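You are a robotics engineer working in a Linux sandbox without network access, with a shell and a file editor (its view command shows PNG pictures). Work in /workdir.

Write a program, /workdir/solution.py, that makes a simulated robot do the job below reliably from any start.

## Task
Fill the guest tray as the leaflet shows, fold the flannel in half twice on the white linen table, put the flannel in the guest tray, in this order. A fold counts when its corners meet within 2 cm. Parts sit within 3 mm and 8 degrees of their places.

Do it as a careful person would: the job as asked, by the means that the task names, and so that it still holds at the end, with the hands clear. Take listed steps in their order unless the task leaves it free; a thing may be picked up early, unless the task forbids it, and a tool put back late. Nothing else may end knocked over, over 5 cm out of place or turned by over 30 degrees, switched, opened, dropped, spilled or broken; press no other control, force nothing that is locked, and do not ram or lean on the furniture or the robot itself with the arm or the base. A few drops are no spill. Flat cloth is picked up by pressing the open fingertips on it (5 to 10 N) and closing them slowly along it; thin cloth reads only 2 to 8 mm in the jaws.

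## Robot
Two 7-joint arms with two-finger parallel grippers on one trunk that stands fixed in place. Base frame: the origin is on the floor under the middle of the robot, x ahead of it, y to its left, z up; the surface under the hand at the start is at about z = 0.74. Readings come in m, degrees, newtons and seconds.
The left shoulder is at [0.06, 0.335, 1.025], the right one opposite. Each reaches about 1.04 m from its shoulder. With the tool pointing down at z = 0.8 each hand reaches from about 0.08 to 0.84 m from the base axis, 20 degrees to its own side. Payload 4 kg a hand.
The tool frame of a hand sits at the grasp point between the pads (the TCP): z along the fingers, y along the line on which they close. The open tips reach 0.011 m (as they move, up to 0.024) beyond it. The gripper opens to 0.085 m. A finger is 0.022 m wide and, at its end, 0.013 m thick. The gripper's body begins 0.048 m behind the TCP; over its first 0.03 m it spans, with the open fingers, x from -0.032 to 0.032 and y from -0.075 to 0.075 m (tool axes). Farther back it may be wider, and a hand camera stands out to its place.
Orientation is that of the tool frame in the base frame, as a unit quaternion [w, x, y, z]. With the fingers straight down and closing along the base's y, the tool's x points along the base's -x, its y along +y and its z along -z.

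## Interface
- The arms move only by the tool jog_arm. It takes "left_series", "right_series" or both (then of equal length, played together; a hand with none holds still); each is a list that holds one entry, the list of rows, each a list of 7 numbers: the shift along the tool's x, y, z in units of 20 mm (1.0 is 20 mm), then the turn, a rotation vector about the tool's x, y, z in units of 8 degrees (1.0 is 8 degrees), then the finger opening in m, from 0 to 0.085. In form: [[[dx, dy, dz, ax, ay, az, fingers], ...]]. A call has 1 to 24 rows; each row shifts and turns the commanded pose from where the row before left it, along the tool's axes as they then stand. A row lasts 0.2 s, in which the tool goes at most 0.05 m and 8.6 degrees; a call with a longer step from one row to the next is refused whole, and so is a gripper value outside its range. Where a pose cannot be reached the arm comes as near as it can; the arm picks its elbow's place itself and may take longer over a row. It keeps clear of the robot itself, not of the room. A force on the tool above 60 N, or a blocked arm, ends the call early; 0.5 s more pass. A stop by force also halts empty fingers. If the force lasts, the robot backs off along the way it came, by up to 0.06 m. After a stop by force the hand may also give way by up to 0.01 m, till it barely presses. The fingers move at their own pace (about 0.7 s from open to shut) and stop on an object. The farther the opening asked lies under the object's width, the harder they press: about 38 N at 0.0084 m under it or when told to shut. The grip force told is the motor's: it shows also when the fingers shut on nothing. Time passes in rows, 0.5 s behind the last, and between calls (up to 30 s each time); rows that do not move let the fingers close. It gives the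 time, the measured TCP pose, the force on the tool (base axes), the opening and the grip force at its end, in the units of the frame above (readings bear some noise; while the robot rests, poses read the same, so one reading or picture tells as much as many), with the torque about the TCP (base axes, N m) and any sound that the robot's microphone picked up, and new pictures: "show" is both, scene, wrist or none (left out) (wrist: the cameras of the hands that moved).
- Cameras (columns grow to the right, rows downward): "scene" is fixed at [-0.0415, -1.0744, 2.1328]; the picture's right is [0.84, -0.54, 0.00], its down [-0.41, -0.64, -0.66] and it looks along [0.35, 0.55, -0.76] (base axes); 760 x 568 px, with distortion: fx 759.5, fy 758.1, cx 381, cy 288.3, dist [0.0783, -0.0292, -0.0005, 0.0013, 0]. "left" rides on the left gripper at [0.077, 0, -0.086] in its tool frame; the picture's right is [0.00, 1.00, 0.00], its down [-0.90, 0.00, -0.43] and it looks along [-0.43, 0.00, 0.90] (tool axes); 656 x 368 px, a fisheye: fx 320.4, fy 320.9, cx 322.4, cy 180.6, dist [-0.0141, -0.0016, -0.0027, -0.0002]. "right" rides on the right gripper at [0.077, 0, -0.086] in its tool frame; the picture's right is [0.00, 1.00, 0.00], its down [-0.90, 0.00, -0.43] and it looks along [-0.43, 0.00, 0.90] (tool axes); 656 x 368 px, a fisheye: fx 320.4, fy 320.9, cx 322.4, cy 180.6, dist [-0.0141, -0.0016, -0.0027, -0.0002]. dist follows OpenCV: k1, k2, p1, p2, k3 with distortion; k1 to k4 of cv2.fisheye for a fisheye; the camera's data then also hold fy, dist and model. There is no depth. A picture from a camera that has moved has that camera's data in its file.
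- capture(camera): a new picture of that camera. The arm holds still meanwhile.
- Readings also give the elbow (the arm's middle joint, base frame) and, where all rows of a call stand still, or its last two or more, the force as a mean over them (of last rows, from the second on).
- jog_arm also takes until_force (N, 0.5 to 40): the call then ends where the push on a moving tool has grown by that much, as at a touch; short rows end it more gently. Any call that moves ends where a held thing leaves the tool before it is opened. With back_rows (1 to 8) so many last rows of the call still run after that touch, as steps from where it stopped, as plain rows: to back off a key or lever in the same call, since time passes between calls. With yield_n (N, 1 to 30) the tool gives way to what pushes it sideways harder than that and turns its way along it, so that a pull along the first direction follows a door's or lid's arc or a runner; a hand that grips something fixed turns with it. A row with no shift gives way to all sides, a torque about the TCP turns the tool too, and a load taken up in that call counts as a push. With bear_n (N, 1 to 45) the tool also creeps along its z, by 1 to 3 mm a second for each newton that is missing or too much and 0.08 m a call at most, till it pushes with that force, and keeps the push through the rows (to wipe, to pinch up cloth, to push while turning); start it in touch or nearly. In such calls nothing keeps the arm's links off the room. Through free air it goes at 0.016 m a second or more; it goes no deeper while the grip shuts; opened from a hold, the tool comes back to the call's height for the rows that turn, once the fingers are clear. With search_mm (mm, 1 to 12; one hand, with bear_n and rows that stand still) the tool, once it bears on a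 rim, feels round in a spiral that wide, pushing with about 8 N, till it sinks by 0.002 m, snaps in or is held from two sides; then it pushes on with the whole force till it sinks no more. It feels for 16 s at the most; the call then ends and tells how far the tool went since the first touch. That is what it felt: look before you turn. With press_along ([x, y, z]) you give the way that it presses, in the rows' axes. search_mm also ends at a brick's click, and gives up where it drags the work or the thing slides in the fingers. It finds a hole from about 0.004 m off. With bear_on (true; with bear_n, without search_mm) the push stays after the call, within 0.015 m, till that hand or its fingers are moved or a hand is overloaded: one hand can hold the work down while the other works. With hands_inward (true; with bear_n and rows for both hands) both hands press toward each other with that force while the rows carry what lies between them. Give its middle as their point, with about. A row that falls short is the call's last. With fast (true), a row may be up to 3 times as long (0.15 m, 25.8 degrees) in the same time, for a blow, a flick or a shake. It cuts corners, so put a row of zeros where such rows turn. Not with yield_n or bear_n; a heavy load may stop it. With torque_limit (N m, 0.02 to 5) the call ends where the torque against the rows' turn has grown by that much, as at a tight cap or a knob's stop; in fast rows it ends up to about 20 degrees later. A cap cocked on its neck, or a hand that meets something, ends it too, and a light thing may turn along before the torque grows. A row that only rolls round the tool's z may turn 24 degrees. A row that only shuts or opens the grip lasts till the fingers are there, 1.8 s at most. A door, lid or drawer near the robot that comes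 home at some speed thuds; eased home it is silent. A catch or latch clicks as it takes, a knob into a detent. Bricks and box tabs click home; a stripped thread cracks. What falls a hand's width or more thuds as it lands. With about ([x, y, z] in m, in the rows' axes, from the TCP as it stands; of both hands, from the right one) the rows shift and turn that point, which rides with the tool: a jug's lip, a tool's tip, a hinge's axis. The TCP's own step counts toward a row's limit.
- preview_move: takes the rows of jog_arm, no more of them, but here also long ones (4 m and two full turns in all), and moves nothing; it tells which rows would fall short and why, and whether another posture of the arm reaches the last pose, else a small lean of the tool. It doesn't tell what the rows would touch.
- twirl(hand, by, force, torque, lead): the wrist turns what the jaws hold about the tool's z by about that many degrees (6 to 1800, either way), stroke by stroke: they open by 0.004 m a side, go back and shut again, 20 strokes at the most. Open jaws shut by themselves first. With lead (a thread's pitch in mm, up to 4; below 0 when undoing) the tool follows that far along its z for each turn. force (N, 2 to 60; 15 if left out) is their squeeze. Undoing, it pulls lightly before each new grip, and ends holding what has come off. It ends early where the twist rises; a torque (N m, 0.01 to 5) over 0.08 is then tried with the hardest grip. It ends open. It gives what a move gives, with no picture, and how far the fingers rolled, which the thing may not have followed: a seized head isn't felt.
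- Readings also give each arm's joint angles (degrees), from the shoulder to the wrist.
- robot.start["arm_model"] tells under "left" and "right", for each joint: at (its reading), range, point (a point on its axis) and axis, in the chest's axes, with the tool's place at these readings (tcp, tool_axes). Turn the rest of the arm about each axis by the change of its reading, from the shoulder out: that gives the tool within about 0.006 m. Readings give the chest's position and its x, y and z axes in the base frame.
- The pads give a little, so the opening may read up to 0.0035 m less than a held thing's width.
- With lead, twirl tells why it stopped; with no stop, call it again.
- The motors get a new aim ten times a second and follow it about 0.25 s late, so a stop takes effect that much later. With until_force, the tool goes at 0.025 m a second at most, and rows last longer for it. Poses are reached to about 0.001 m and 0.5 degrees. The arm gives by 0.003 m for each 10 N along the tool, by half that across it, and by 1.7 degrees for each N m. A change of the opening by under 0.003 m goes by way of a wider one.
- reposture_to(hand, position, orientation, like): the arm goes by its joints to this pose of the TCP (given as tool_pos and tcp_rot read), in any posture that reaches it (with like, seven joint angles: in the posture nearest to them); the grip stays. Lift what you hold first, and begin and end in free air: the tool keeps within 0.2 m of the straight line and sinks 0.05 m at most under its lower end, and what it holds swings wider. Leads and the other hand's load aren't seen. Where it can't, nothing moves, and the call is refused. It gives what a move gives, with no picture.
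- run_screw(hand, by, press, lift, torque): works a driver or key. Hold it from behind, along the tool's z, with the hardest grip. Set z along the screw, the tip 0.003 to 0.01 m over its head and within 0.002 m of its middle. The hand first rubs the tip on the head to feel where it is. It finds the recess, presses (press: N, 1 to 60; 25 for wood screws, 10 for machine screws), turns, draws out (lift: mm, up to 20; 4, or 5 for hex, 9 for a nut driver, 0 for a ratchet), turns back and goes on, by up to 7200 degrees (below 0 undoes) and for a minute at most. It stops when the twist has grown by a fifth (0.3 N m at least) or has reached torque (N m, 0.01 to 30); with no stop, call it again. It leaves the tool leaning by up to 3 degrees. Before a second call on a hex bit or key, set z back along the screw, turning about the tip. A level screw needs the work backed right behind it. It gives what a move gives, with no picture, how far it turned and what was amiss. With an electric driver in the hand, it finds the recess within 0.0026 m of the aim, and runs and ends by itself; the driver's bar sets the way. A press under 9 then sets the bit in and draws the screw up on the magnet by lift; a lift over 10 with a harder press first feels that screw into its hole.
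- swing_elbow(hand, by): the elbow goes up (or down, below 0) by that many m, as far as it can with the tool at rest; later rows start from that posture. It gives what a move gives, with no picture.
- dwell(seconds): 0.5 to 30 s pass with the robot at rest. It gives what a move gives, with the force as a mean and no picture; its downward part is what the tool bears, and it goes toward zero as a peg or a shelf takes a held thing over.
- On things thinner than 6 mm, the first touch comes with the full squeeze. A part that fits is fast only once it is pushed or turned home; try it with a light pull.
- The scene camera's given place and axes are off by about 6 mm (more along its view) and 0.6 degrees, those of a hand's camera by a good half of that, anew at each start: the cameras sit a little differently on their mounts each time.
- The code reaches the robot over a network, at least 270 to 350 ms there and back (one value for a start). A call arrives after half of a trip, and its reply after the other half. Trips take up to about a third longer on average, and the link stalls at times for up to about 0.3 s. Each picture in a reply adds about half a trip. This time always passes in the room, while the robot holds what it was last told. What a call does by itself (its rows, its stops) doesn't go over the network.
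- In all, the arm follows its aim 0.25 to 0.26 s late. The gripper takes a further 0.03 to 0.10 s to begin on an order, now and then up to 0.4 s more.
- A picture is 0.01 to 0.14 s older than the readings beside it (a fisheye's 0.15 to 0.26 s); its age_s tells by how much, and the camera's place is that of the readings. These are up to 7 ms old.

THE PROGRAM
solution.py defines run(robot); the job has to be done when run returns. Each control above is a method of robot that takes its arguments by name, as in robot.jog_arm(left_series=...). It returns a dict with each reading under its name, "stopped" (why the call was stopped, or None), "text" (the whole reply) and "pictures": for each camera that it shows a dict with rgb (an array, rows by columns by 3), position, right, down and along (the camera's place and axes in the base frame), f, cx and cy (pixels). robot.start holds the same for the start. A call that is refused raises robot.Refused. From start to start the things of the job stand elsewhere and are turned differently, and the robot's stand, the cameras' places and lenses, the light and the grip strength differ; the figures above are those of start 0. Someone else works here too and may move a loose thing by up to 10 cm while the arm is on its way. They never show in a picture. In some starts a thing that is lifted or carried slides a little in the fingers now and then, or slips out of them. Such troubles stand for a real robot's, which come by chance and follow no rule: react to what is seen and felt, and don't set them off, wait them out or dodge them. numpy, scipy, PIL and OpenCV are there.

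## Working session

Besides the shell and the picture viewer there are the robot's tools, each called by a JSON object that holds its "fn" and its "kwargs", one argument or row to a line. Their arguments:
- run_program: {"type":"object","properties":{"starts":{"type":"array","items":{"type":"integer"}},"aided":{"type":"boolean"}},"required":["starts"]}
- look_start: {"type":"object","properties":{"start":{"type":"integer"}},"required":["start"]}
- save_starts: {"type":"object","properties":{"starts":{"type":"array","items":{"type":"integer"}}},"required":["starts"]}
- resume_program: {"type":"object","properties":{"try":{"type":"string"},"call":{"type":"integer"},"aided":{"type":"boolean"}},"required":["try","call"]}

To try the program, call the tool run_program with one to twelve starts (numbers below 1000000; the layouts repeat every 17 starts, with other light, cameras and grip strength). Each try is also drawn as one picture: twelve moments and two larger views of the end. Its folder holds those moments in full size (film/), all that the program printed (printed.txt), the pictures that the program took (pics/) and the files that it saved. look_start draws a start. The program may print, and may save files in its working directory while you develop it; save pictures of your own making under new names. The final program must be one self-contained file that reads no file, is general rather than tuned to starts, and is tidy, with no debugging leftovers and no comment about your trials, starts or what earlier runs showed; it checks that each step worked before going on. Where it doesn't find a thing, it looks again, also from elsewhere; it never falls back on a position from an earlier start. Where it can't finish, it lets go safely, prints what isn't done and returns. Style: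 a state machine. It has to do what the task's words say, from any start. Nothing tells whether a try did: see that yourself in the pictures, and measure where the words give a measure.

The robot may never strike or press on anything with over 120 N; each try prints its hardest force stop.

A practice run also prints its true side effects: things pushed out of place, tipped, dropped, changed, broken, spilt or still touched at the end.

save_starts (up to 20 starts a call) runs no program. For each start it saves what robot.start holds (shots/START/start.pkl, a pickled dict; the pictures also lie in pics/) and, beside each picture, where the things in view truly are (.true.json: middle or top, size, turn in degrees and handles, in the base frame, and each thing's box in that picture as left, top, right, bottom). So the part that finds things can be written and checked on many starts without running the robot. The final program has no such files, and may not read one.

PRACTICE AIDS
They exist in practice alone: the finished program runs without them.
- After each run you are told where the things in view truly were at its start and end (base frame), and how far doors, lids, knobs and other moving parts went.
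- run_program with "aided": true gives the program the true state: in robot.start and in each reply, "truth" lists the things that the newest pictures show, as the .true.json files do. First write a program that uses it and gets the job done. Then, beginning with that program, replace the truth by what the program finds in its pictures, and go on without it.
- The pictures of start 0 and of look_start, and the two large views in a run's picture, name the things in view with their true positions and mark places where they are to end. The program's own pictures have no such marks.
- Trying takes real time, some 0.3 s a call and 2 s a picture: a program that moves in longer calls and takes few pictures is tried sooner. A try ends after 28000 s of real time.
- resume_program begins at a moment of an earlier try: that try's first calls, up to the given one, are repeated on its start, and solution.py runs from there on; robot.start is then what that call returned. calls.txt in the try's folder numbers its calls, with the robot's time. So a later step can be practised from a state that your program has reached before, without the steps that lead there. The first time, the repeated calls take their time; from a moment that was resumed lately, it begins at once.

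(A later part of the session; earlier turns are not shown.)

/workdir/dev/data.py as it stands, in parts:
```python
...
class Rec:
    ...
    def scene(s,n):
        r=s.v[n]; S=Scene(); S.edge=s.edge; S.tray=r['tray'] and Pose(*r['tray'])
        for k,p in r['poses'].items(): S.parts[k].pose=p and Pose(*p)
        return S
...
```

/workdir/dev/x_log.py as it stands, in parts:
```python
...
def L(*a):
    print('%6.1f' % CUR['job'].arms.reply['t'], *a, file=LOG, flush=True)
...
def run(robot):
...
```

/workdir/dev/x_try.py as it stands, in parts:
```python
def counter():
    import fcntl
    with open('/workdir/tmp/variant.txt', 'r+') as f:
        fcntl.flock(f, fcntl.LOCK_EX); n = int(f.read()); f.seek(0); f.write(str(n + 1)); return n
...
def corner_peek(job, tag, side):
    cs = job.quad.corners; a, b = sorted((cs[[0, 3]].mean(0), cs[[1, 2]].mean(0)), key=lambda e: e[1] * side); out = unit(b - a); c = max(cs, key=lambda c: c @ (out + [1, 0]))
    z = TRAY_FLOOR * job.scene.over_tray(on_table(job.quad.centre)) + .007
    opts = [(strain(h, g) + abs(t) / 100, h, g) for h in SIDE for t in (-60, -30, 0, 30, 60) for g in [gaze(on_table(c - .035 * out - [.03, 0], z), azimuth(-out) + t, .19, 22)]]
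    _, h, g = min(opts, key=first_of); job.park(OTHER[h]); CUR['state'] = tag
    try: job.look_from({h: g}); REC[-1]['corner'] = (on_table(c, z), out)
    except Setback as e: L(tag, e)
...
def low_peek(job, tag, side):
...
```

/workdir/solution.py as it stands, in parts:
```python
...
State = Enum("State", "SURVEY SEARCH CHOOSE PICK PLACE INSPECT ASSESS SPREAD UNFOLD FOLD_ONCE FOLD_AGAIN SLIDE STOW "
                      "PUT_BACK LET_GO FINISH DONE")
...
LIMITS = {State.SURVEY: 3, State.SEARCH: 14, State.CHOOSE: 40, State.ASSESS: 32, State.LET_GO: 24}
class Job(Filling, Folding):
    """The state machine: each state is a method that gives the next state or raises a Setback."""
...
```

```bash
cd /workdir && cat dev/p5_cloth.py dev/p6_scene.py dev/x_log.py
```

```text
# ---------------------------------------------------------------------------
# Seeing the flannel
# ---------------------------------------------------------------------------

FLANNEL, LAYER = 0.267, 0.0033
# The outline after each number of folds: its near, right, far and left side, their play, and how ragged it may be.
OUTLINES = [((0.263, 0.263, 0.263, 0.263), 0.011, 0.012),
            ((0.265, 0.131, 0.265, 0.131), (0.013, 0.01, 0.013, 0.01), 0.014),
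            ((0.137, 0.136, 0.142, 0.136), 0.012, 0.011)]
HEM_INSET = 0.018             # the fingers take a hem this far from its corners


def flannel_outline(views, region, others, height):
    """The flannel's outline on the plane at `height`, anticlockwise; None if it isn't seen.

    `others` are clouds that are not part of it and may hide it.
    """
    sheet = Sheet(*region, 0.0015)
    least, hits = np.full(sheet.xy.shape[:2], np.inf), False
    for view in views:
        pixels = view.project(sheet.points(height))
        seen = view.sees(pixels, view.clear & (view.coloured("yellow") | ~view.silhouette(others, 2)))
        tones = view.sample(view.tones, pixels)
        least = np.where(seen, np.minimum(least, tones[..., 2] / (tones[..., 0] + 0.1)), least)
        hits = hits | seen & view.sees(pixels, view.coloured("yellow"))
    least[np.isinf(least)] = 0
    if np.sum(hits) * sheet.cell ** 2 < 0.004:
        return None
    mask = (least > 0.55 * np.median(least[hits])).astype(np.uint8)
    _, labels = cv2.connectedComponents(cv2.morphologyEx(mask, cv2.MORPH_OPEN, np.ones((3, 3), np.uint8)))
    patch = labels == np.argmax(np.bincount(labels[hits], labels[hits] > 0))
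    cells = max(cv2.findContours(patch.astype(np.uint8), cv2.RETR_EXTERNAL, cv2.CHAIN_APPROX_NONE)[0], key=len)[:, 0]
    line = sheet.xy[cells[:, 1], cells[:, 0]]
    return line if cv2.contourArea(line.astype(np.float32), oriented=True) > 0 else line[::-1]


def leftward(vector):
    """The unit vector a quarter turn to the left of a vector in the plane."""
    return unit(vector[..., ::-1] * [-1, 1])


def likely_hems(outline):
    """The stretches that look most like a hem facing the robot: how doubtful each is, and its corners."""
    back, ahead = (unit(np.roll(outline, shift, axis=0) - outline) for shift in (18, -18))
    angles = np.degrees(np.arccos(np.sum(back * ahead, axis=1)))
    hull = cv2.convexHull(outline.astype(np.float32), returnPoints=False)[:, 0]
    corners = [i for i in hull if angles[i] <= min(angles[j] for j in hull
                                                   if np.linalg.norm(outline[i] - outline[j]) < 0.03)]

    def doubt(right, left):
        chord = outline[right] - outline[left]
        stretch = np.roll(outline, -left, axis=0)[:(right - left) % len(outline) + 1]
        bulge = np.abs((stretch - outline[left]) @ leftward(chord)).max()
        return ((max(angles[right], 90) + max(angles[left], 90)) / 40 + bulge / 0.02
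                + abs(np.linalg.norm(chord) - FLANNEL) / 0.04 + (azimuth(leftward(chord)) / 50) ** 2)

    hems = [(doubt(right, left), {"right": outline[right], "left": outline[left]}) for right, left in permutations(corners, 2)]
    return sorted(hems, key=first_of)[:3]


def hem_spot(outline, corner, along, inward, bite):
    """The point of a hem next to its corner at which a fingertip just inside of it is well on the flannel."""
    local = (outline - corner) @ np.array([along, inward]).T
    for inset in np.arange(HEM_INSET, 0.05, 0.002):
        offsets = local[np.abs(local[:, 0] - inset) < 0.004, 1]
        spot = corner + inset * along + np.median(offsets[offsets < offsets.min() + 0.008]) * inward
        pad = spot - PAD_HALF * along + (bite + 0.006) * inward
        if cv2.pointPolygonTest(outline.astype(np.float32), tuple(pad), True) > 0.004:
            break
    return spot


def within(outline, point, margin):
    """The place nearest to `point` that lies `margin` inside the outline, or as deep in it as any."""
    places = Sheet(outline.min(0), outline.max(0), 0.005).xy.reshape(-1, 2)
    depths = np.array([cv2.pointPolygonTest(outline.astype(np.float32), tuple(place), True) for place in places])
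    places = places[depths >= min(margin, depths.max())]
    return places[np.argmin(np.linalg.norm(places - point, axis=1))]


class Quad:
    """The four straight sides that fit an outline: near, right, far and left, as the robot sees them."""

    def __init__(self, outline):
        corners = cv2.boxPoints(cv2.minAreaRect(outline.astype(np.float32))).astype(float)
        corners = corners[np.argsort([azimuth(corner - corners.mean(0)) for corner in corners])]
        corners = np.roll(corners, -np.argmin((corners + np.roll(corners, -1, axis=0))[:, 0]), axis=0)
        for _ in range(3):
            normals = leftward(np.roll(corners, -1, axis=0) - corners)
            side_of = np.argmin(np.abs(np.einsum("nsk,sk->ns", outline[:, None] - corners, normals)), axis=1)
            lines = [cv2.fitLine(np.vstack([outline[side_of == s], corners[s], corners[(s + 1) % 4]]).astype(np.float32)
                                 * 1000, cv2.DIST_HUBER, 0, 0.01, 0.01)[:, 0] for s in range(4)]
            lines = [np.cross([x / 1000, y / 1000, 1], [dx, dy, 0]) for dx, dy, x, y in lines]
            meetings = np.cross(np.roll(lines, 1, axis=0), lines)
            corners = meetings[:, :2] / meetings[:, 2:]
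        self.corners = corners          # near left, near right, far right, far left
        self.centre = corners.mean(0)
        self.sides = np.linalg.norm(np.roll(corners, -1, axis=0) - corners, axis=1)
        self.yaw = azimuth(corners[2] + corners[3] - corners[0] - corners[1])
        self.raggedness = max(abs(cv2.pointPolygonTest(corners.astype(np.float32), tuple(point), True))
                              for point in outline)

    def shows(self, folds, leeway=0.0):
        """Whether this is the outline of the flannel lying flat with so many neat folds."""
        sides, play, raggedness = OUTLINES[folds]
        return bool(np.all(np.abs(self.sides - sides) - leeway < play) and self.raggedness - leeway < raggedness)


# ---------------------------------------------------------------------------
# What is known of the table
# ---------------------------------------------------------------------------

class Setback(Exception):
    """A step did not turn out as it should."""


class Scene:
    """The places of the table's edge, the tray, the parts and the flannel, kept up to date from views."""

    def __init__(self):
        self.edge = None
        self.tray = None
        self.flannel = None
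        self.parts = {part.name: part for part in leaflet_parts()}

    def seats(self, part):
        """The poses in which a part is in its place; the lid and the soap go by what holds them."""
        seat = self.tray * Pose(part.seat, rot("z", 90))
        holder = self.holder(part)
        if holder:
            seat = seat.shifted((holder.pose.p - self.tray(holder.seat)) * [1, 1, 0] * (0.5 if part.drop else 1))
        return [seat, seat * Pose(R=rot("z", 180))] if part.oblong else [seat]

    def holder(self, part):
        return next((other for other in self.parts.values()
                     if other.seat[:2] == part.seat[:2] and other.seat[2] < part.seat[2] and self.seated(other)), None)

    def seated(self, part):
        """Whether the part is known to be in its place; all but the soap are guided there by their seats."""
        def fits(seat):
            miss = part.pose(part.middle) - seat(part.middle)
            return (np.linalg.norm(miss[:2]) < (0.0025 if part.drop else 0.005) and abs(miss[2]) < 0.004
                    and (part.pose.angle_to(seat) if part.oblong else part.pose.lean) < 7)

        return part.pose is not None and any(map(fits, self.seats(part)))

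    def waiting(self):
        """The parts that are not in their places."""
        return [part for part in self.parts.values() if not self.seated(part)]

    def next_part(self):
        """The part to take next: one that has fallen over, else the leaflet's next; of the bottles, the one that goes farthest."""
        def rank(part):
            return (part.pose.lean < 7, part.step, not self.over_tray(part.pose.p),
                    -np.linalg.norm(self.tray(part.seat) - shoulder("right")))

        return min(self.waiting(), key=rank, default=None)

    def neighbours(self, part):
        """The parts that may be in the hand's way to a part, the nearest first."""
        distances = {other: np.linalg.norm(other.pose(other.middle) - part.pose(part.middle))
                     for other in self.parts.values() if other is not part and not self.covered(other)}
        return [other for other in sorted(distances, key=distances.get) if distances[other] < 0.08]

    def covered(self, part):
        """Whether another part lies on this one."""
        offsets = [other.pose(other.middle) - part.pose(part.middle) for other in self.parts.values() if other.pose]
        return any(np.linalg.norm(offset[:2]) < 0.025 and offset[2] > 0.005 for offset in offsets)

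    def stops(self, part):
        """Free points at which a part can be set down for a while: in the compartment, and the nearest on the table."""
        taken = [other.pose(other.middle)[:2] for other in self.parts.values() if other.pose and other is not part]
        taken += [] if self.flannel is None else list(self.flannel)
        spots = [on_table((self.edge + x, y)) for x, y in product((0.16, 0.24, 0.32), np.arange(-0.56, 0.0, 0.07))]
        spots = sorted((spot for spot in spots if not self.over_tray(spot, 0.06)),
                       key=lambda spot: np.linalg.norm(spot - part.pose.p))
        return [spot for spot in [self.tray(COMPARTMENT)] + spots
                if all(np.linalg.norm(spot[:2] - xy) > 0.085 for xy in taken)][:5]

    def over_tray(self, point, margin=0.0):
        return bool(np.all(np.abs(self.tray.inverse()(point)[:2]) < TRAY_HALF + margin))

    def in_compartment(self, places):
        """Whether all the places lie within the walls of the flannel's compartment."""
        local = self.tray.inverse()([on_table(xy) for xy in places]) - COMPARTMENT
        return bool(np.all(np.abs(local[:, :2]) < WALL))

    def clouds(self):
        """The bodies of the parts whose places are known."""
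        return [part.pose(cloud) for part in self.parts.values() if part.pose for cloud in part.bodies]

    def before(self, views, part, pose):
        """The bodies of the other parts that may hide a part at `pose` in the views."""
        def nearer(other):
            return any(np.linalg.norm(other.pose(other.middle) - view.pose.p) < np.linalg.norm(pose(part.middle) - view.pose.p)
                       for view in views)

        return [other.pose(cloud) for other in self.parts.values() if other.pose and other is not part and nearer(other)
                for cloud in other.bodies]

    def clutter(self, moving=None):
        clutter = Clutter(self.edge)
        for offset, prism in TRAY_PRISMS:
            clutter.add(self.tray * Pose(offset), [prism], 0.002 if prism.wall else 0.008)
        for part in self.parts.values():
            if part.pose and part is not moving:
                clutter.add(part.pose, part.prisms, 0.008 if moving and part is self.holder(moving) else 0.0)
        return clutter

    def move_tray(self, pose):
        """Notes a new pose of the tray; what is in it has gone along."""
        for part in self.parts.values():
            if self.tray and part.pose and self.over_tray(part.pose.p):
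                part.pose = pose * self.tray.inverse() * part.pose
        self.tray = pose

    def find_tray(self, views):
        guess = spot_tray(views)
        if guess is None:
            raise Setback("the tray is not in sight")
        self.move_tray(fit(views, TRAY_EDGES, guess, TURNING, (14, 8, 4)).pose)

    def check_tray(self, views, others=()):
        """Fits the tray anew; the others are what may hide it besides the parts."""
        match = fit(views, TRAY_EDGES, self.tray, TURNING, (8, 4, 2.5, 2), self.clouds() + list(others))
        if match.share < 0.55 and match.count > 30:
            raise Setback("the tray is not where it was")
        if match.count > 120:
            self.move_tray(match.pose)

    def check_part(self, views, part):
        """Fits a part anew near its known place and tells whether it is there."""
        match = confirm(views, part, part.pose, self.before(views, part, part.pose))
        part.pose = match.pose if match else part.pose
        return match is not None

    def region(self):
        """The corners of the part of the table that things may get to."""
        return np.array([(self.edge, WORKSPACE[0][1]), (self.edge + 0.66, self.tray.p[1] + 0.4)])

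    def find_standing(self, views, part):
        """Looks for a part that stands on the table, and notes its pose if there is no doubt about it."""
        part.pose = None
        spots = spot_part(views, part, 0, 0.0, self.region(), self.clouds() + [self.tray(TRAY_BODY)])
        matches = [confirm(views, part, spot, self.before(views, part, spot)) for spot in spots if not self.over_tray(spot.p)]
        best = max(filter(None, matches), key=lambda match: match.share, default=None)
        part.pose = best.pose if best and best.share > 0.6 else None

    def sightings(self, views, part, region):
        """The poses, of any kind, in which the part shows in the region: the likeliest first, and one for each place."""
        part.pose, options = None, []
        tray = self.tray(TRAY_BODY)[:, :2]
        on_tray = np.array([np.maximum(region[0], tray.min(0)), np.minimum(region[1], tray.max(0))])
        supports = {0.0: region}
        if np.all(on_tray[1] > on_tray[0]):
            supports.update(dict.fromkeys((TRAY_FLOOR, TRAY_DECK, part.seat[2]), on_tray))
        for rest, height in product(part.rests, supports):
            others = (self.clouds() if part.white else []) + ([] if height else [self.tray(TRAY_BODY)])
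            for spot in spot_part(views, part, rest, height, supports[height], others):
                for play, bonus in ((0.0, 0.08), (RISING, 0.04), (TIPPING, 0.0)):
                    match = confirm(views, part, spot, self.before(views, part, spot), play)
                    if match and match.share > 0.55:
                        options.append((match.share + bonus + 0.08 * (match.pose.lean < 45), match.pose))
        poses = []
        for _, pose in sorted(options, key=first_of, reverse=True):
            if all(np.linalg.norm(pose(part.middle) - other(part.middle)) > 0.05 for other in poses):
                poses.append(pose)
        return poses

    def find_flannel(self, views, height=LAYER):
        """Notes the flannel's outline on the table and tells whether it is seen."""
        region = ((self.edge + 0.01, WORKSPACE[0][1]), (self.edge + 0.5, WORKSPACE[1][1]))
        outline = flannel_outline(views, region, self.clouds() + [self.tray(TRAY_BODY)], height)
        self.flannel = self.flannel if outline is None else outline
        return outline is not None


# ---- development logging (not part of the final program) ----
import pickle, sys, time, traceback
LOG = open('log.txt', 'w'); REC = []; CUR = {}
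def L(*a):
    print('%6.1f' % CUR['job'].arms.reply['t'], *a, file=LOG, flush=True)
def ps(P): return None if P is None else (P.p, P.R)
def mm(v): return '[' + ' '.join('%.1f' % (x * 1e3) for x in v) + ']'
def dg(R): return '[' + ' '.join('%.1f' % x for x in np.degrees(Rotation.from_matrix(R).as_rotvec())) + ']'
_view = Arms.view
def view(self, hand):
    v = _view(self, hand); j = CUR['job']; v.n = len(REC)
    REC.append(dict(hand=hand, pic={k: x for k, x in self.reply['pictures'][hand].items()}, p=v.tool.p, R=v.tool.R, gap=v.opening, t=self.reply['t'],
                    tag=sys._getframe(1).f_code.co_name + '<' + sys._getframe(2).f_code.co_name, state=CUR.get('state'), part=j.part and j.part.name, hold=ps(j.hold), tray=ps(j.scene.tray),
                    poses={n: ps(p.pose) for n, p in j.scene.parts.items()}, truth=self.reply.get('truth'), flannel=j.scene.flannel, folds=j.folds, call=CUR['calls']))
    L('view', v.n, hand, 'call', CUR['calls']); return v
Arms.view = view
_call = Arms.call
def call(self, control, **k):
    _call(self, control, **k); CUR['calls'] += 1; reply = self.reply; hands = [h for h in SIDE if h + '_series' in k or k.get('hand') == h]
    if control != 'jog_arm': L('  ' + control)
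    if reply['stopped'] or any(np.linalg.norm(reply[h + '_contact_force']) > 2.5 for h in hands) or 'short' in reply['text']:
        L('  call', CUR['calls'], (reply['stopped'] or '').split('hand): ')[-1][:28], *['%s %s F%s T%s gap %.1f' % (h[0], mm(self.tool(h).p), list(map(float, reply[h + '_contact_force'])), list(map(float, reply[h + '_wrist_torque'])), self.gap(h) * 1e3) for h in hands])
    TEXT.write('--- %d\n%s\n' % (CUR['calls'], reply['text']))
TEXT = open('texts.txt', 'w'); Arms.call = call
_fit = fit
def fit(views, edges, pose, play, *a, **k):
    m = _fit(views, edges, pose, play, *a, **k); who = sys._getframe(1).f_code.co_name
    if who == 'confirm': who = sys._getframe(2).f_code.co_name
    if who not in ('sightings', 'find_standing', '<listcomp>'):
        fr = k.get('frame') or Pose(pose.p)
        d = fr.inverse() * m.pose * pose.inverse() * fr
        name = 'tray' if edges is TRAY_EDGES else next((n for n, p in CUR['job'].scene.parts.items() if p.edges[1:] and p.edges[1] is edges[-1] or p.edges is edges), '?')
        L('  fit', who, name, [getattr(v, 'n', None) for v in views], 'share %.2f n %d' % (m.share, m.count), 'd', mm(d.p), dg(d.R))
    return m
def traced(name):
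    f = getattr(Job, name)
    def g(self, *a):
        CUR['state'] = name; L(name.upper(), 'call', CUR['calls'])
        try: r = f(self, *a)
        except Setback as e:
            L('SETBACK', e); raise
        if name == 'assess':
            q = self.quad; L('  quad', self.folds, mm(q.centre), mm(q.sides), 'yaw %.1f blunt 0 ragged %.1f area %.2f' % (q.yaw, q.raggedness * 1e3, cv2.contourArea(self.scene.flannel.astype(np.float32)) / FLANNEL ** 2), r.name)
        if name == 'assess' and self.folds == 2:
            inside = self.scene.over_tray(on_table(q.centre)); REC[-1]['target'] = on_table(q.centre, .012 + .006 * inside); REC[-1]['state'] = 'tray' if inside else r.name.lower()
        if name == 'choose' and r is State.PICK:
            c = self.carry; L('  plan', self.part.name, c.hand, 'price %.1f tilt %.0f' % (c.price, 180 - c.pick.lean), '>%.0f' % (180 - c.place.lean), 'w %.3f lean %.0f>%.0f' % (c.width, self.part.pose.lean, c.goal.lean), 'facing %.0f>%.0f' % (facing_of(c.pick), facing_of(c.place)), 'from', mm(self.part.pose.p), 'to', mm(c.goal.p))
        return r
    setattr(Job, name, g)
for s in State:
    if hasattr(Job, s.name.lower()): traced(s.name.lower())
_sightings = Scene.sightings
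def sightings(self, views, part, region):
    t0 = time.process_time(); r = _sightings(self, views, part, region)
    L('  sightings', part.name, [v.n for v in views], '%.0fs' % (time.process_time() - t0), *['%s lean %.0f' % (mm(p(part.middle)), p.lean) for p in r[:3]]); return r
Scene.sightings = sightings
_rub = Job.rub
def rub(self, hand, *a, **k):
    try: _rub(self, hand, *a, **k)
    finally: L('  pinch', hand, 'gap %.1f' % (self.arms.gap(hand) * 1e3), 'tip', mm(self.arms.tool(hand)((0, 0, .024))))
Job.rub = rub
def run(robot):
    j = CUR['job'] = Job(robot); CUR['calls'] = 0
    try: globals().get('dev_run', Job.run)(j)
    except Exception as e:
        traceback.print_exc(file=LOG); LOG.flush(); print('EXC', repr(e)[:150])
    finally:
        for r in REC: r['pic']['rgb'] = cv2.imencode('.png', np.asarray(r['pic']['rgb']))[1]
        pickle.dump(dict(views=REC, cams={h: (c.mount, c.white) for h, c in j.arms.cameras.items()}, tray=ps(j.scene.tray), edge=j.scene.edge), open('rec.pkl', 'wb'))
```

```bash
cd /workdir && cat dev/p1_geometry.py
```

```text
"""Fills the guest tray, folds the flannel twice and lays it into the tray.

Everything is found anew with the two hand cameras, which are first calibrated on
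the tray.  Lengths are in metres and angles in degrees, in the base frame.
"""
from collections import Counter, namedtuple
from dataclasses import dataclass, field
from enum import Enum
from functools import cache, cached_property
from itertools import permutations, product

import cv2
import numpy as np
from scipy.spatial.transform import Rotation

# ---------------------------------------------------------------------------
# Geometry
# ---------------------------------------------------------------------------

TABLE = 0.74
UP = np.array([0.0, 0.0, 1.0])
SIDE = {"left": 1, "right": -1}
OTHER = {"left": "right", "right": "left"}


def rot(axis, degrees):
    c, s = np.cos(np.radians(degrees)), np.sin(np.radians(degrees))
    i, j = {"x": (1, 2), "y": (2, 0), "z": (0, 1)}[axis]
    turn = np.eye(3)
    turn[i, i], turn[i, j], turn[j, i], turn[j, j] = c, -s, s, c
    return turn


def heading(degrees):
    return np.array([np.cos(np.radians(degrees)), np.sin(np.radians(degrees)), 0.0])


def azimuth(vector):
    return float(np.degrees(np.arctan2(vector[1], vector[0])))


def wrap(degrees, period=360.0):
    return (degrees + period / 2) % period - period / 2


def unit(vector):
    return vector / (np.linalg.norm(vector, axis=-1, keepdims=True) + 1e-12)


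def on_table(xy, height=0.0):
    return np.array([xy[0], xy[1], TABLE + height])


class Pose:
    """A rigid placement: position p and rotation matrix R."""

    def __init__(self, p=(0, 0, 0), R=np.eye(3)):
        self.p, self.R = np.array(p, float), R

    def __call__(self, points):
        return np.asarray(points) @ self.R.T + self.p

    def __mul__(self, other):
        return Pose(self(other.p), self.R @ other.R)

    def inverse(self):
        back = np.linalg.inv(self.R)
        return Pose(-back @ self.p, back)

    def shifted(self, shift):
        return Pose(self.p + shift, self.R)

    def raised(self, height):
        return self.shifted(UP * height)

    @property
    def yaw(self):
        return azimuth(self.R[:, 0])

    @property
    def lean(self):
        return float(np.degrees(np.arccos(np.clip(self.R[2, 2], -1, 1))))

    def angle_to(self, other):
        cosine = (np.trace(self.R.T @ other.R) - 1) / 2
        return float(np.degrees(np.arccos(np.clip(cosine, -1, 1))))


def upright(xy, yaw=0.0, height=0.0):
    return Pose(on_table(xy, height), rot("z", yaw))


def pointing(facing, tilt=0.0, roll=0.0):
    """Tool rotation: fingers down, camera side towards the azimuth `facing`.

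    `tilt` swings the fingers towards the camera side, `roll` to the left of it.
    """
    return rot("z", facing) @ rot("x", roll) @ rot("y", -tilt) @ np.diag([1.0, -1.0, -1.0])


# ---------------------------------------------------------------------------
# The things of the job
# ---------------------------------------------------------------------------

# An upright prism over a rounded rectangle; `wall` makes it hollow.
Prism = namedtuple("Prism", "half_x half_y corner top wall", defaults=[0.0])
# Where the pads take a part, in its frame: the height of their lowest corner, the
# place, the azimuths the hand may face (None: any), the width held and a price.
Grip = namedtuple("Grip", "low xy facings width price")
# What shows in pictures: the outline of a solid cloud or else a closed line, and how the
# tones inside it differ from those outside (None: in any way).
Edge = namedtuple("Edge", "points solid contrast")
BRIGHTER = np.array([1.0, 0.0, 0.0])


def cylinder(radius, top, wall=0.0):
    return Prism(radius, radius, radius, top, wall)


def loop(half_x, half_y, corner, z, spacing=0.003):
    """Evenly spaced points round a rounded rectangle at the height z."""
    turn = np.radians(np.arange(0.5, 360, 1.0))
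    rays = np.c_[np.cos(turn), np.sin(turn)]
    line = np.sign(rays) * [half_x - corner, half_y - corner] + corner * rays
    line = np.vstack([line, line[:1]])
    along = np.r_[0, np.cumsum(np.linalg.norm(np.diff(line, axis=0), axis=1))]
    at = np.linspace(0, along[-1], max(16, int(along[-1] / spacing)), endpoint=False)
    return np.c_[np.interp(at, along, line[:, 0]), np.interp(at, along, line[:, 1]), np.full(len(at), z)]


def circle(radius, z):
    return loop(radius, radius, radius, z, 0.002)


def lathe(*profile):
    return np.vstack([circle(radius, z) for radius, z in profile])


def round_rim(outer, inner, z, contrast):
    return [Edge(circle(outer, z), False, contrast), Edge(circle(inner, z), False, -contrast)]


@dataclass(eq=False)
class Part:
    name: str
    step: int                 # its number in the leaflet
    seat: tuple               # (u, v, z) of its foot in the tray's frame
    depth: float              # how far its foot sinks under the mouth of its seat
    bodies: list              # convex point clouds that make it up, from the bottom up
    prisms: list              # what the hand has to keep clear of
    grips: list
    rests: tuple              # the turns about its x in which it can come to rest
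    colours: tuple            # those of its bodies
    edges: list = None        # its outline, unless it is white and shows by its rim
    oblong: bool = False
    drop: float = 0.0         # it is let go this far over its seat
    pose: Pose = field(default=None, repr=False)

    def __post_init__(self):
        self.edges = self.edges or [Edge(cloud, True, None) for cloud in self.bodies]
        self.white = self.colours[0] == "white"
        self.cloud = np.vstack(self.bodies)
        self.middle = np.array([0.0, 0.0, self.prisms[0].top / 2])

    def edges_at(self, pose):
        """A white part that has fallen over shows by its outline and the inner side of its rim."""
        return [Edge(self.bodies[0], True, BRIGHTER), self.edges[1]] if self.white and pose.lean > 45 else self.edges

    def foot(self, pose):
        """The z of its lowest point."""
        return pose(self.cloud)[:, 2].min()

    def resting(self, xy, R, height=0.0):
        """The pose with the rotation R in which it has its middle over xy and rests at `height` over the table."""
        pose = Pose(on_table(xy) - R @ self.middle, R)
        return pose.raised(TABLE + height - self.foot(pose))


def bottle(colour):
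    return Part(f"{colour} bottle", 1, (*RINGS[colour], TRAY_FLOOR), 0.012,
                [lathe((0.013, 0.0), (0.014, 0.002), (0.014, 0.059), (0.0125, 0.064), (0.009, 0.067)),
                 lathe((0.0095, 0.067), (0.0095, 0.079))],
                [cylinder(0.014, 0.065), cylinder(0.0095, 0.08)],
                [Grip(0.030, (0, 0), None, 0.028, 0.0), Grip(0.039, (0, 0), None, 0.028, 0.3)], (0, 90), (colour, "white"))


def leaflet_parts():
    """The parts that the leaflet shows."""
    jar = Part("jar", 2, (0.1324, -0.0607, TRAY_FLOOR), 0.012,
               [lathe((0.023, 0.0), (0.024, 0.002), (0.024, 0.0455))], [cylinder(0.024, 0.046)],
               [Grip(0.017, (0, 0), None, 0.048, 0.0), Grip(0.026, (0, 0), None, 0.048, 0.3)], (0, 90, 180), ("white",),
               edges=round_rim(0.024, 0.0208, 0.0455, BRIGHTER))
    lid = Part("lid", 3, (0.1324, -0.0607, 0.044), 0.008,
               [lathe((0.02, 0.0), (0.025, 0.007), (0.025, 0.014)), lathe((0.0085, 0.015), (0.0085, 0.029))],
               [cylinder(0.025, 0.015), cylinder(0.0085, 0.03)], [Grip(0.017, (0, 0), None, 0.017, 0.0)],
               (0, 137, 180), ("brown",))
    tumbler = Part("tumbler", 4, (0.0479, -0.0524, TRAY_FLOOR), 0.012,
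                   [lathe((0.0255, 0.0), (0.0265, 0.002), (0.0283, 0.084))], [cylinder(0.0285, 0.085)],
                   [Grip(0.045, (0, 0), None, 0.056, 0.0), Grip(0.06, (0, 0), None, 0.056, 0.3)], (0, 70, 89, 180), ("teal",))
    dish = Part("dish", 5, (0.048, 0.0404, TRAY_FLOOR), 0.012,
                [np.vstack([loop(0.043, 0.028, 0.009, z) for z in (0.002, 0.025)])],
                [Prism(0.043, 0.028, 0.009, 0.026, 0.004), Prism(0.043, 0.028, 0.009, 0.014)],
                [Grip(0.0145, (x, 0), (0, 180), 0.056, abs(x) * 30) for x in (0, -0.014, 0.014, -0.024, 0.024)]
                + [Grip(0.0165, (x, y), (0, 180), 0.004, 0.8 + abs(x) * 30)
                   for x in (0, -0.015, 0.015) for y in (-0.026, 0.026)]
                + [Grip(0.0165, (x, 0), (90, -90), 0.004, 1.2) for x in (-0.041, 0.041)], (0, 90, 180), ("white",),
                edges=[Edge(loop(0.043, 0.028, 0.009, 0.025), False, BRIGHTER),
                       Edge(loop(0.039, 0.024, 0.005, 0.025), False, -BRIGHTER)], oblong=True)
    soap = Part("soap", 6, (0.048, 0.0404, 0.02), 0.012,
                [np.vstack([loop(0.028 - inset, 0.018 - inset, 0.007 - inset, z) for inset, z in
                            ((0.0045, 0.0), (0.0015, 0.002), (0, 0.006), (0, 0.016), (0.0015, 0.02), (0.0045, 0.022))])],
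                [Prism(0.028, 0.018, 0.007, 0.022)],
                [Grip(0.009, (x, 0), (0, 180), 0.036, abs(x) * 40) for x in (0, -0.012, 0.012)]
                + [Grip(0.009, (0, 0), (90, -90), 0.056, 0.2), Grip(0.014, (0, 0), (0, 180), 0.036, 2.0)],
                (0, 90), ("pink",), oblong=True, drop=0.0045)
    return [*map(bottle, RINGS), jar, lid, tumbler, dish, soap]


# The tray's frame: u runs from the flannel's compartment to the pockets, v to the left.
TRAY_HALF = np.array([0.18, 0.1])
TRAY_FLOOR, TRAY_DECK = 0.006, 0.018
WALL = 0.097                  # the v of the long walls
COMPARTMENT = np.array([-0.081, 0.0, TRAY_FLOOR])
RINGS = {"orange": (0.1502, 0.0706), "green": (0.1501, 0.002), "blue": (0.1079, 0.0362)}
TRAY_BODY = np.vstack([loop(*TRAY_HALF, 0.006, z) for z in (0.002, 0.0267)])
TRAY_EDGES = ([Edge(TRAY_BODY, True, np.array([-0.3, 1.0, 2.0]))]
              + [edge._replace(points=edge.points + [*RINGS[colour], 0])
                 for colour, contrast in (("green", (0, -3.0, 0)), ("blue", (0, -1.0, -1.5)))
                 for edge in round_rim(0.0195, 0.0161, 0.0186, np.array(contrast))])
TRAY_PRISMS = [((0, 0, 0), Prism(0.18, 0.1, 0.006, 0.028, 0.006)),
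               ((0, 0, 0), Prism(0.18, 0.1, 0.006, TRAY_FLOOR)),
               ((0.093, 0, 0), Prism(0.081, 0.094, 0.0, TRAY_DECK))]
LEAFLET_FOOT = 0.46           # the leaflet stands at least this far behind the table's edge
LEAFLET_SLOPE = 0.55          # and leans back by this much for each metre of height
Run 038: one-handed END fold shears the strip's layers (25 mm) - bad.
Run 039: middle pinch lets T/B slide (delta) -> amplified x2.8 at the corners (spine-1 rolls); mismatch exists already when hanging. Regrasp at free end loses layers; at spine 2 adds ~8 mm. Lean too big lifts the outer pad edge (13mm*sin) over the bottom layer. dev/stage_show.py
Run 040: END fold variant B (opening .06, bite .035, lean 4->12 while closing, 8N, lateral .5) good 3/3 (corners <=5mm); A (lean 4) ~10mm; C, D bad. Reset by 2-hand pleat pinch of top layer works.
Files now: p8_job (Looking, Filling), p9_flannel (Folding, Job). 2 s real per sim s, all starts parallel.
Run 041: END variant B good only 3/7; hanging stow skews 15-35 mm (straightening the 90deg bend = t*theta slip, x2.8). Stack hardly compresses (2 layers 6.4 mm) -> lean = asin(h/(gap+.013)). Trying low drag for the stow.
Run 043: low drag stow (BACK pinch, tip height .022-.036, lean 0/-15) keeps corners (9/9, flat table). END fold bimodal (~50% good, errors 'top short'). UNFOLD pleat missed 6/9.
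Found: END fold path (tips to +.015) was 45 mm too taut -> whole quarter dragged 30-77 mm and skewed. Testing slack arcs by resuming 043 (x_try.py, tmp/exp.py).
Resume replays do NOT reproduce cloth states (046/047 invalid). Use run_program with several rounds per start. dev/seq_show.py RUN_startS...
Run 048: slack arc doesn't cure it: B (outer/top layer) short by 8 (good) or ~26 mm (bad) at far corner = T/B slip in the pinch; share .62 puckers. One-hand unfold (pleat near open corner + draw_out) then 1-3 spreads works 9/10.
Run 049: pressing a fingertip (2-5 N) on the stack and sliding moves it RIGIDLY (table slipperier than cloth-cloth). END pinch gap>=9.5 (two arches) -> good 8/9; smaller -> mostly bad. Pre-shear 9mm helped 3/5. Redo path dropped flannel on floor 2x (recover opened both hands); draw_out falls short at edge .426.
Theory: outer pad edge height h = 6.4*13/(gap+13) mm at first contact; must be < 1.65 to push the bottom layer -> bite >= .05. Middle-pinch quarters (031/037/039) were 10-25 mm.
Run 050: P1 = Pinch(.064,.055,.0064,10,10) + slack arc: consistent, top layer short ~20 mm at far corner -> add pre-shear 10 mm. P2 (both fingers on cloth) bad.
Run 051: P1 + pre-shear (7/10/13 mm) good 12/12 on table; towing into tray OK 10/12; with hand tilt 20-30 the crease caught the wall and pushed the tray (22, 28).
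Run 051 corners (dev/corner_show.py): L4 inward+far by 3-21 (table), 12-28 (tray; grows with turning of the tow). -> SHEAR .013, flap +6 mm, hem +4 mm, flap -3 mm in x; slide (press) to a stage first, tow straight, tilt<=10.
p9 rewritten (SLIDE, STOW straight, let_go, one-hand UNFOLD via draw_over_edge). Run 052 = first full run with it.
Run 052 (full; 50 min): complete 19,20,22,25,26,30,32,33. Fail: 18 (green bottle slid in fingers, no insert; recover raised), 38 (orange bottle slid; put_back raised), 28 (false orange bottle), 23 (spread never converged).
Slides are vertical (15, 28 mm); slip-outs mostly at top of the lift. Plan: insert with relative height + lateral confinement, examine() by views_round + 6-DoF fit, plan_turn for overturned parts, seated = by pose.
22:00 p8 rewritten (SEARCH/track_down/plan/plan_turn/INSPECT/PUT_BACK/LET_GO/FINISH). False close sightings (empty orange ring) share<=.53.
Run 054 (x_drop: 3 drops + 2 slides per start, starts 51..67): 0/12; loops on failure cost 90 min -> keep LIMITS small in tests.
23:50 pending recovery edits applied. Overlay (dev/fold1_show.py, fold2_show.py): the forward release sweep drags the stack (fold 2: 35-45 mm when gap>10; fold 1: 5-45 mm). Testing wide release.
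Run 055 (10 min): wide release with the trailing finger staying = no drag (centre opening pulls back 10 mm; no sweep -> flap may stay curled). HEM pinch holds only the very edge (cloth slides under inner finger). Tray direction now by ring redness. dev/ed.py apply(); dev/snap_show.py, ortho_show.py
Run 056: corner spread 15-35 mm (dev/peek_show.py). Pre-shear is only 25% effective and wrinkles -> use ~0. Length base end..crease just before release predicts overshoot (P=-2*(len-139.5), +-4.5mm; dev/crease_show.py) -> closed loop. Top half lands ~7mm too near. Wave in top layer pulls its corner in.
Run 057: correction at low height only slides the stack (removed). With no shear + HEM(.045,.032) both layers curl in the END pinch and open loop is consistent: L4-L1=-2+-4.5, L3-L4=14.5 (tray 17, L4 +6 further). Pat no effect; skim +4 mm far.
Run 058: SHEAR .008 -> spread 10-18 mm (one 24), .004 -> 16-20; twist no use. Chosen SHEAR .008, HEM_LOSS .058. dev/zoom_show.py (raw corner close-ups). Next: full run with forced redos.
```

```bash
cd /workdir && cat > tmp/exp.py <<'EOF'
_assess = Job.assess
def assess(self):
    r = _assess(self)
    if self.folds == 1: CUR['side'] = np.sign(self.quad.centre[1] - self.scene.tray.p[1])
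    if r is State.INSPECT:
        k = CUR['peeks'] = CUR.get('peeks', 0) + 1
        corner_peek(self, 'tray%d' % k, CUR['side']); low_peek(self, 'lowtray%d' % k, CUR['side'])
    if r is State.STOW and CUR.get('tpeeks', 0) < 2:
        k = CUR['tpeeks'] = CUR.get('tpeeks', 0) + 1
        corner_peek(self, 'table%d' % k, CUR['side'])
    if r is CUR['force']:
        CUR['force'] = None; L('FORCED UNFOLD'); self.stowed = False; LIMITS[State.ASSESS] = self.visits[State.ASSESS] + 13
        return State.UNFOLD
    return r
Job.assess = assess
def dev_run(job):
    n = counter(); CUR['force'] = [State.FOLD_AGAIN, State.SLIDE, State.INSPECT][n % 3]; L('variant', CUR['force'].name)
    LIMITS[State.ASSESS] = 16; LIMITS[State.SEARCH] = 6
    job.run()
EOF
echo 0 > tmp/variant.txt; sh dev/build.sh "dev/x_log.py dev/x_try.py tmp/exp.py"; cat dev/build.sh; python3 -c "
import ast;ast.parse(open('solution.py').read())"
```

```text
cd /workdir && cat dev/p[1-9]_*.py > dev/sol.py && cat dev/sol.py $1 > solution.py && python3 dev/lint.py solution.py
```

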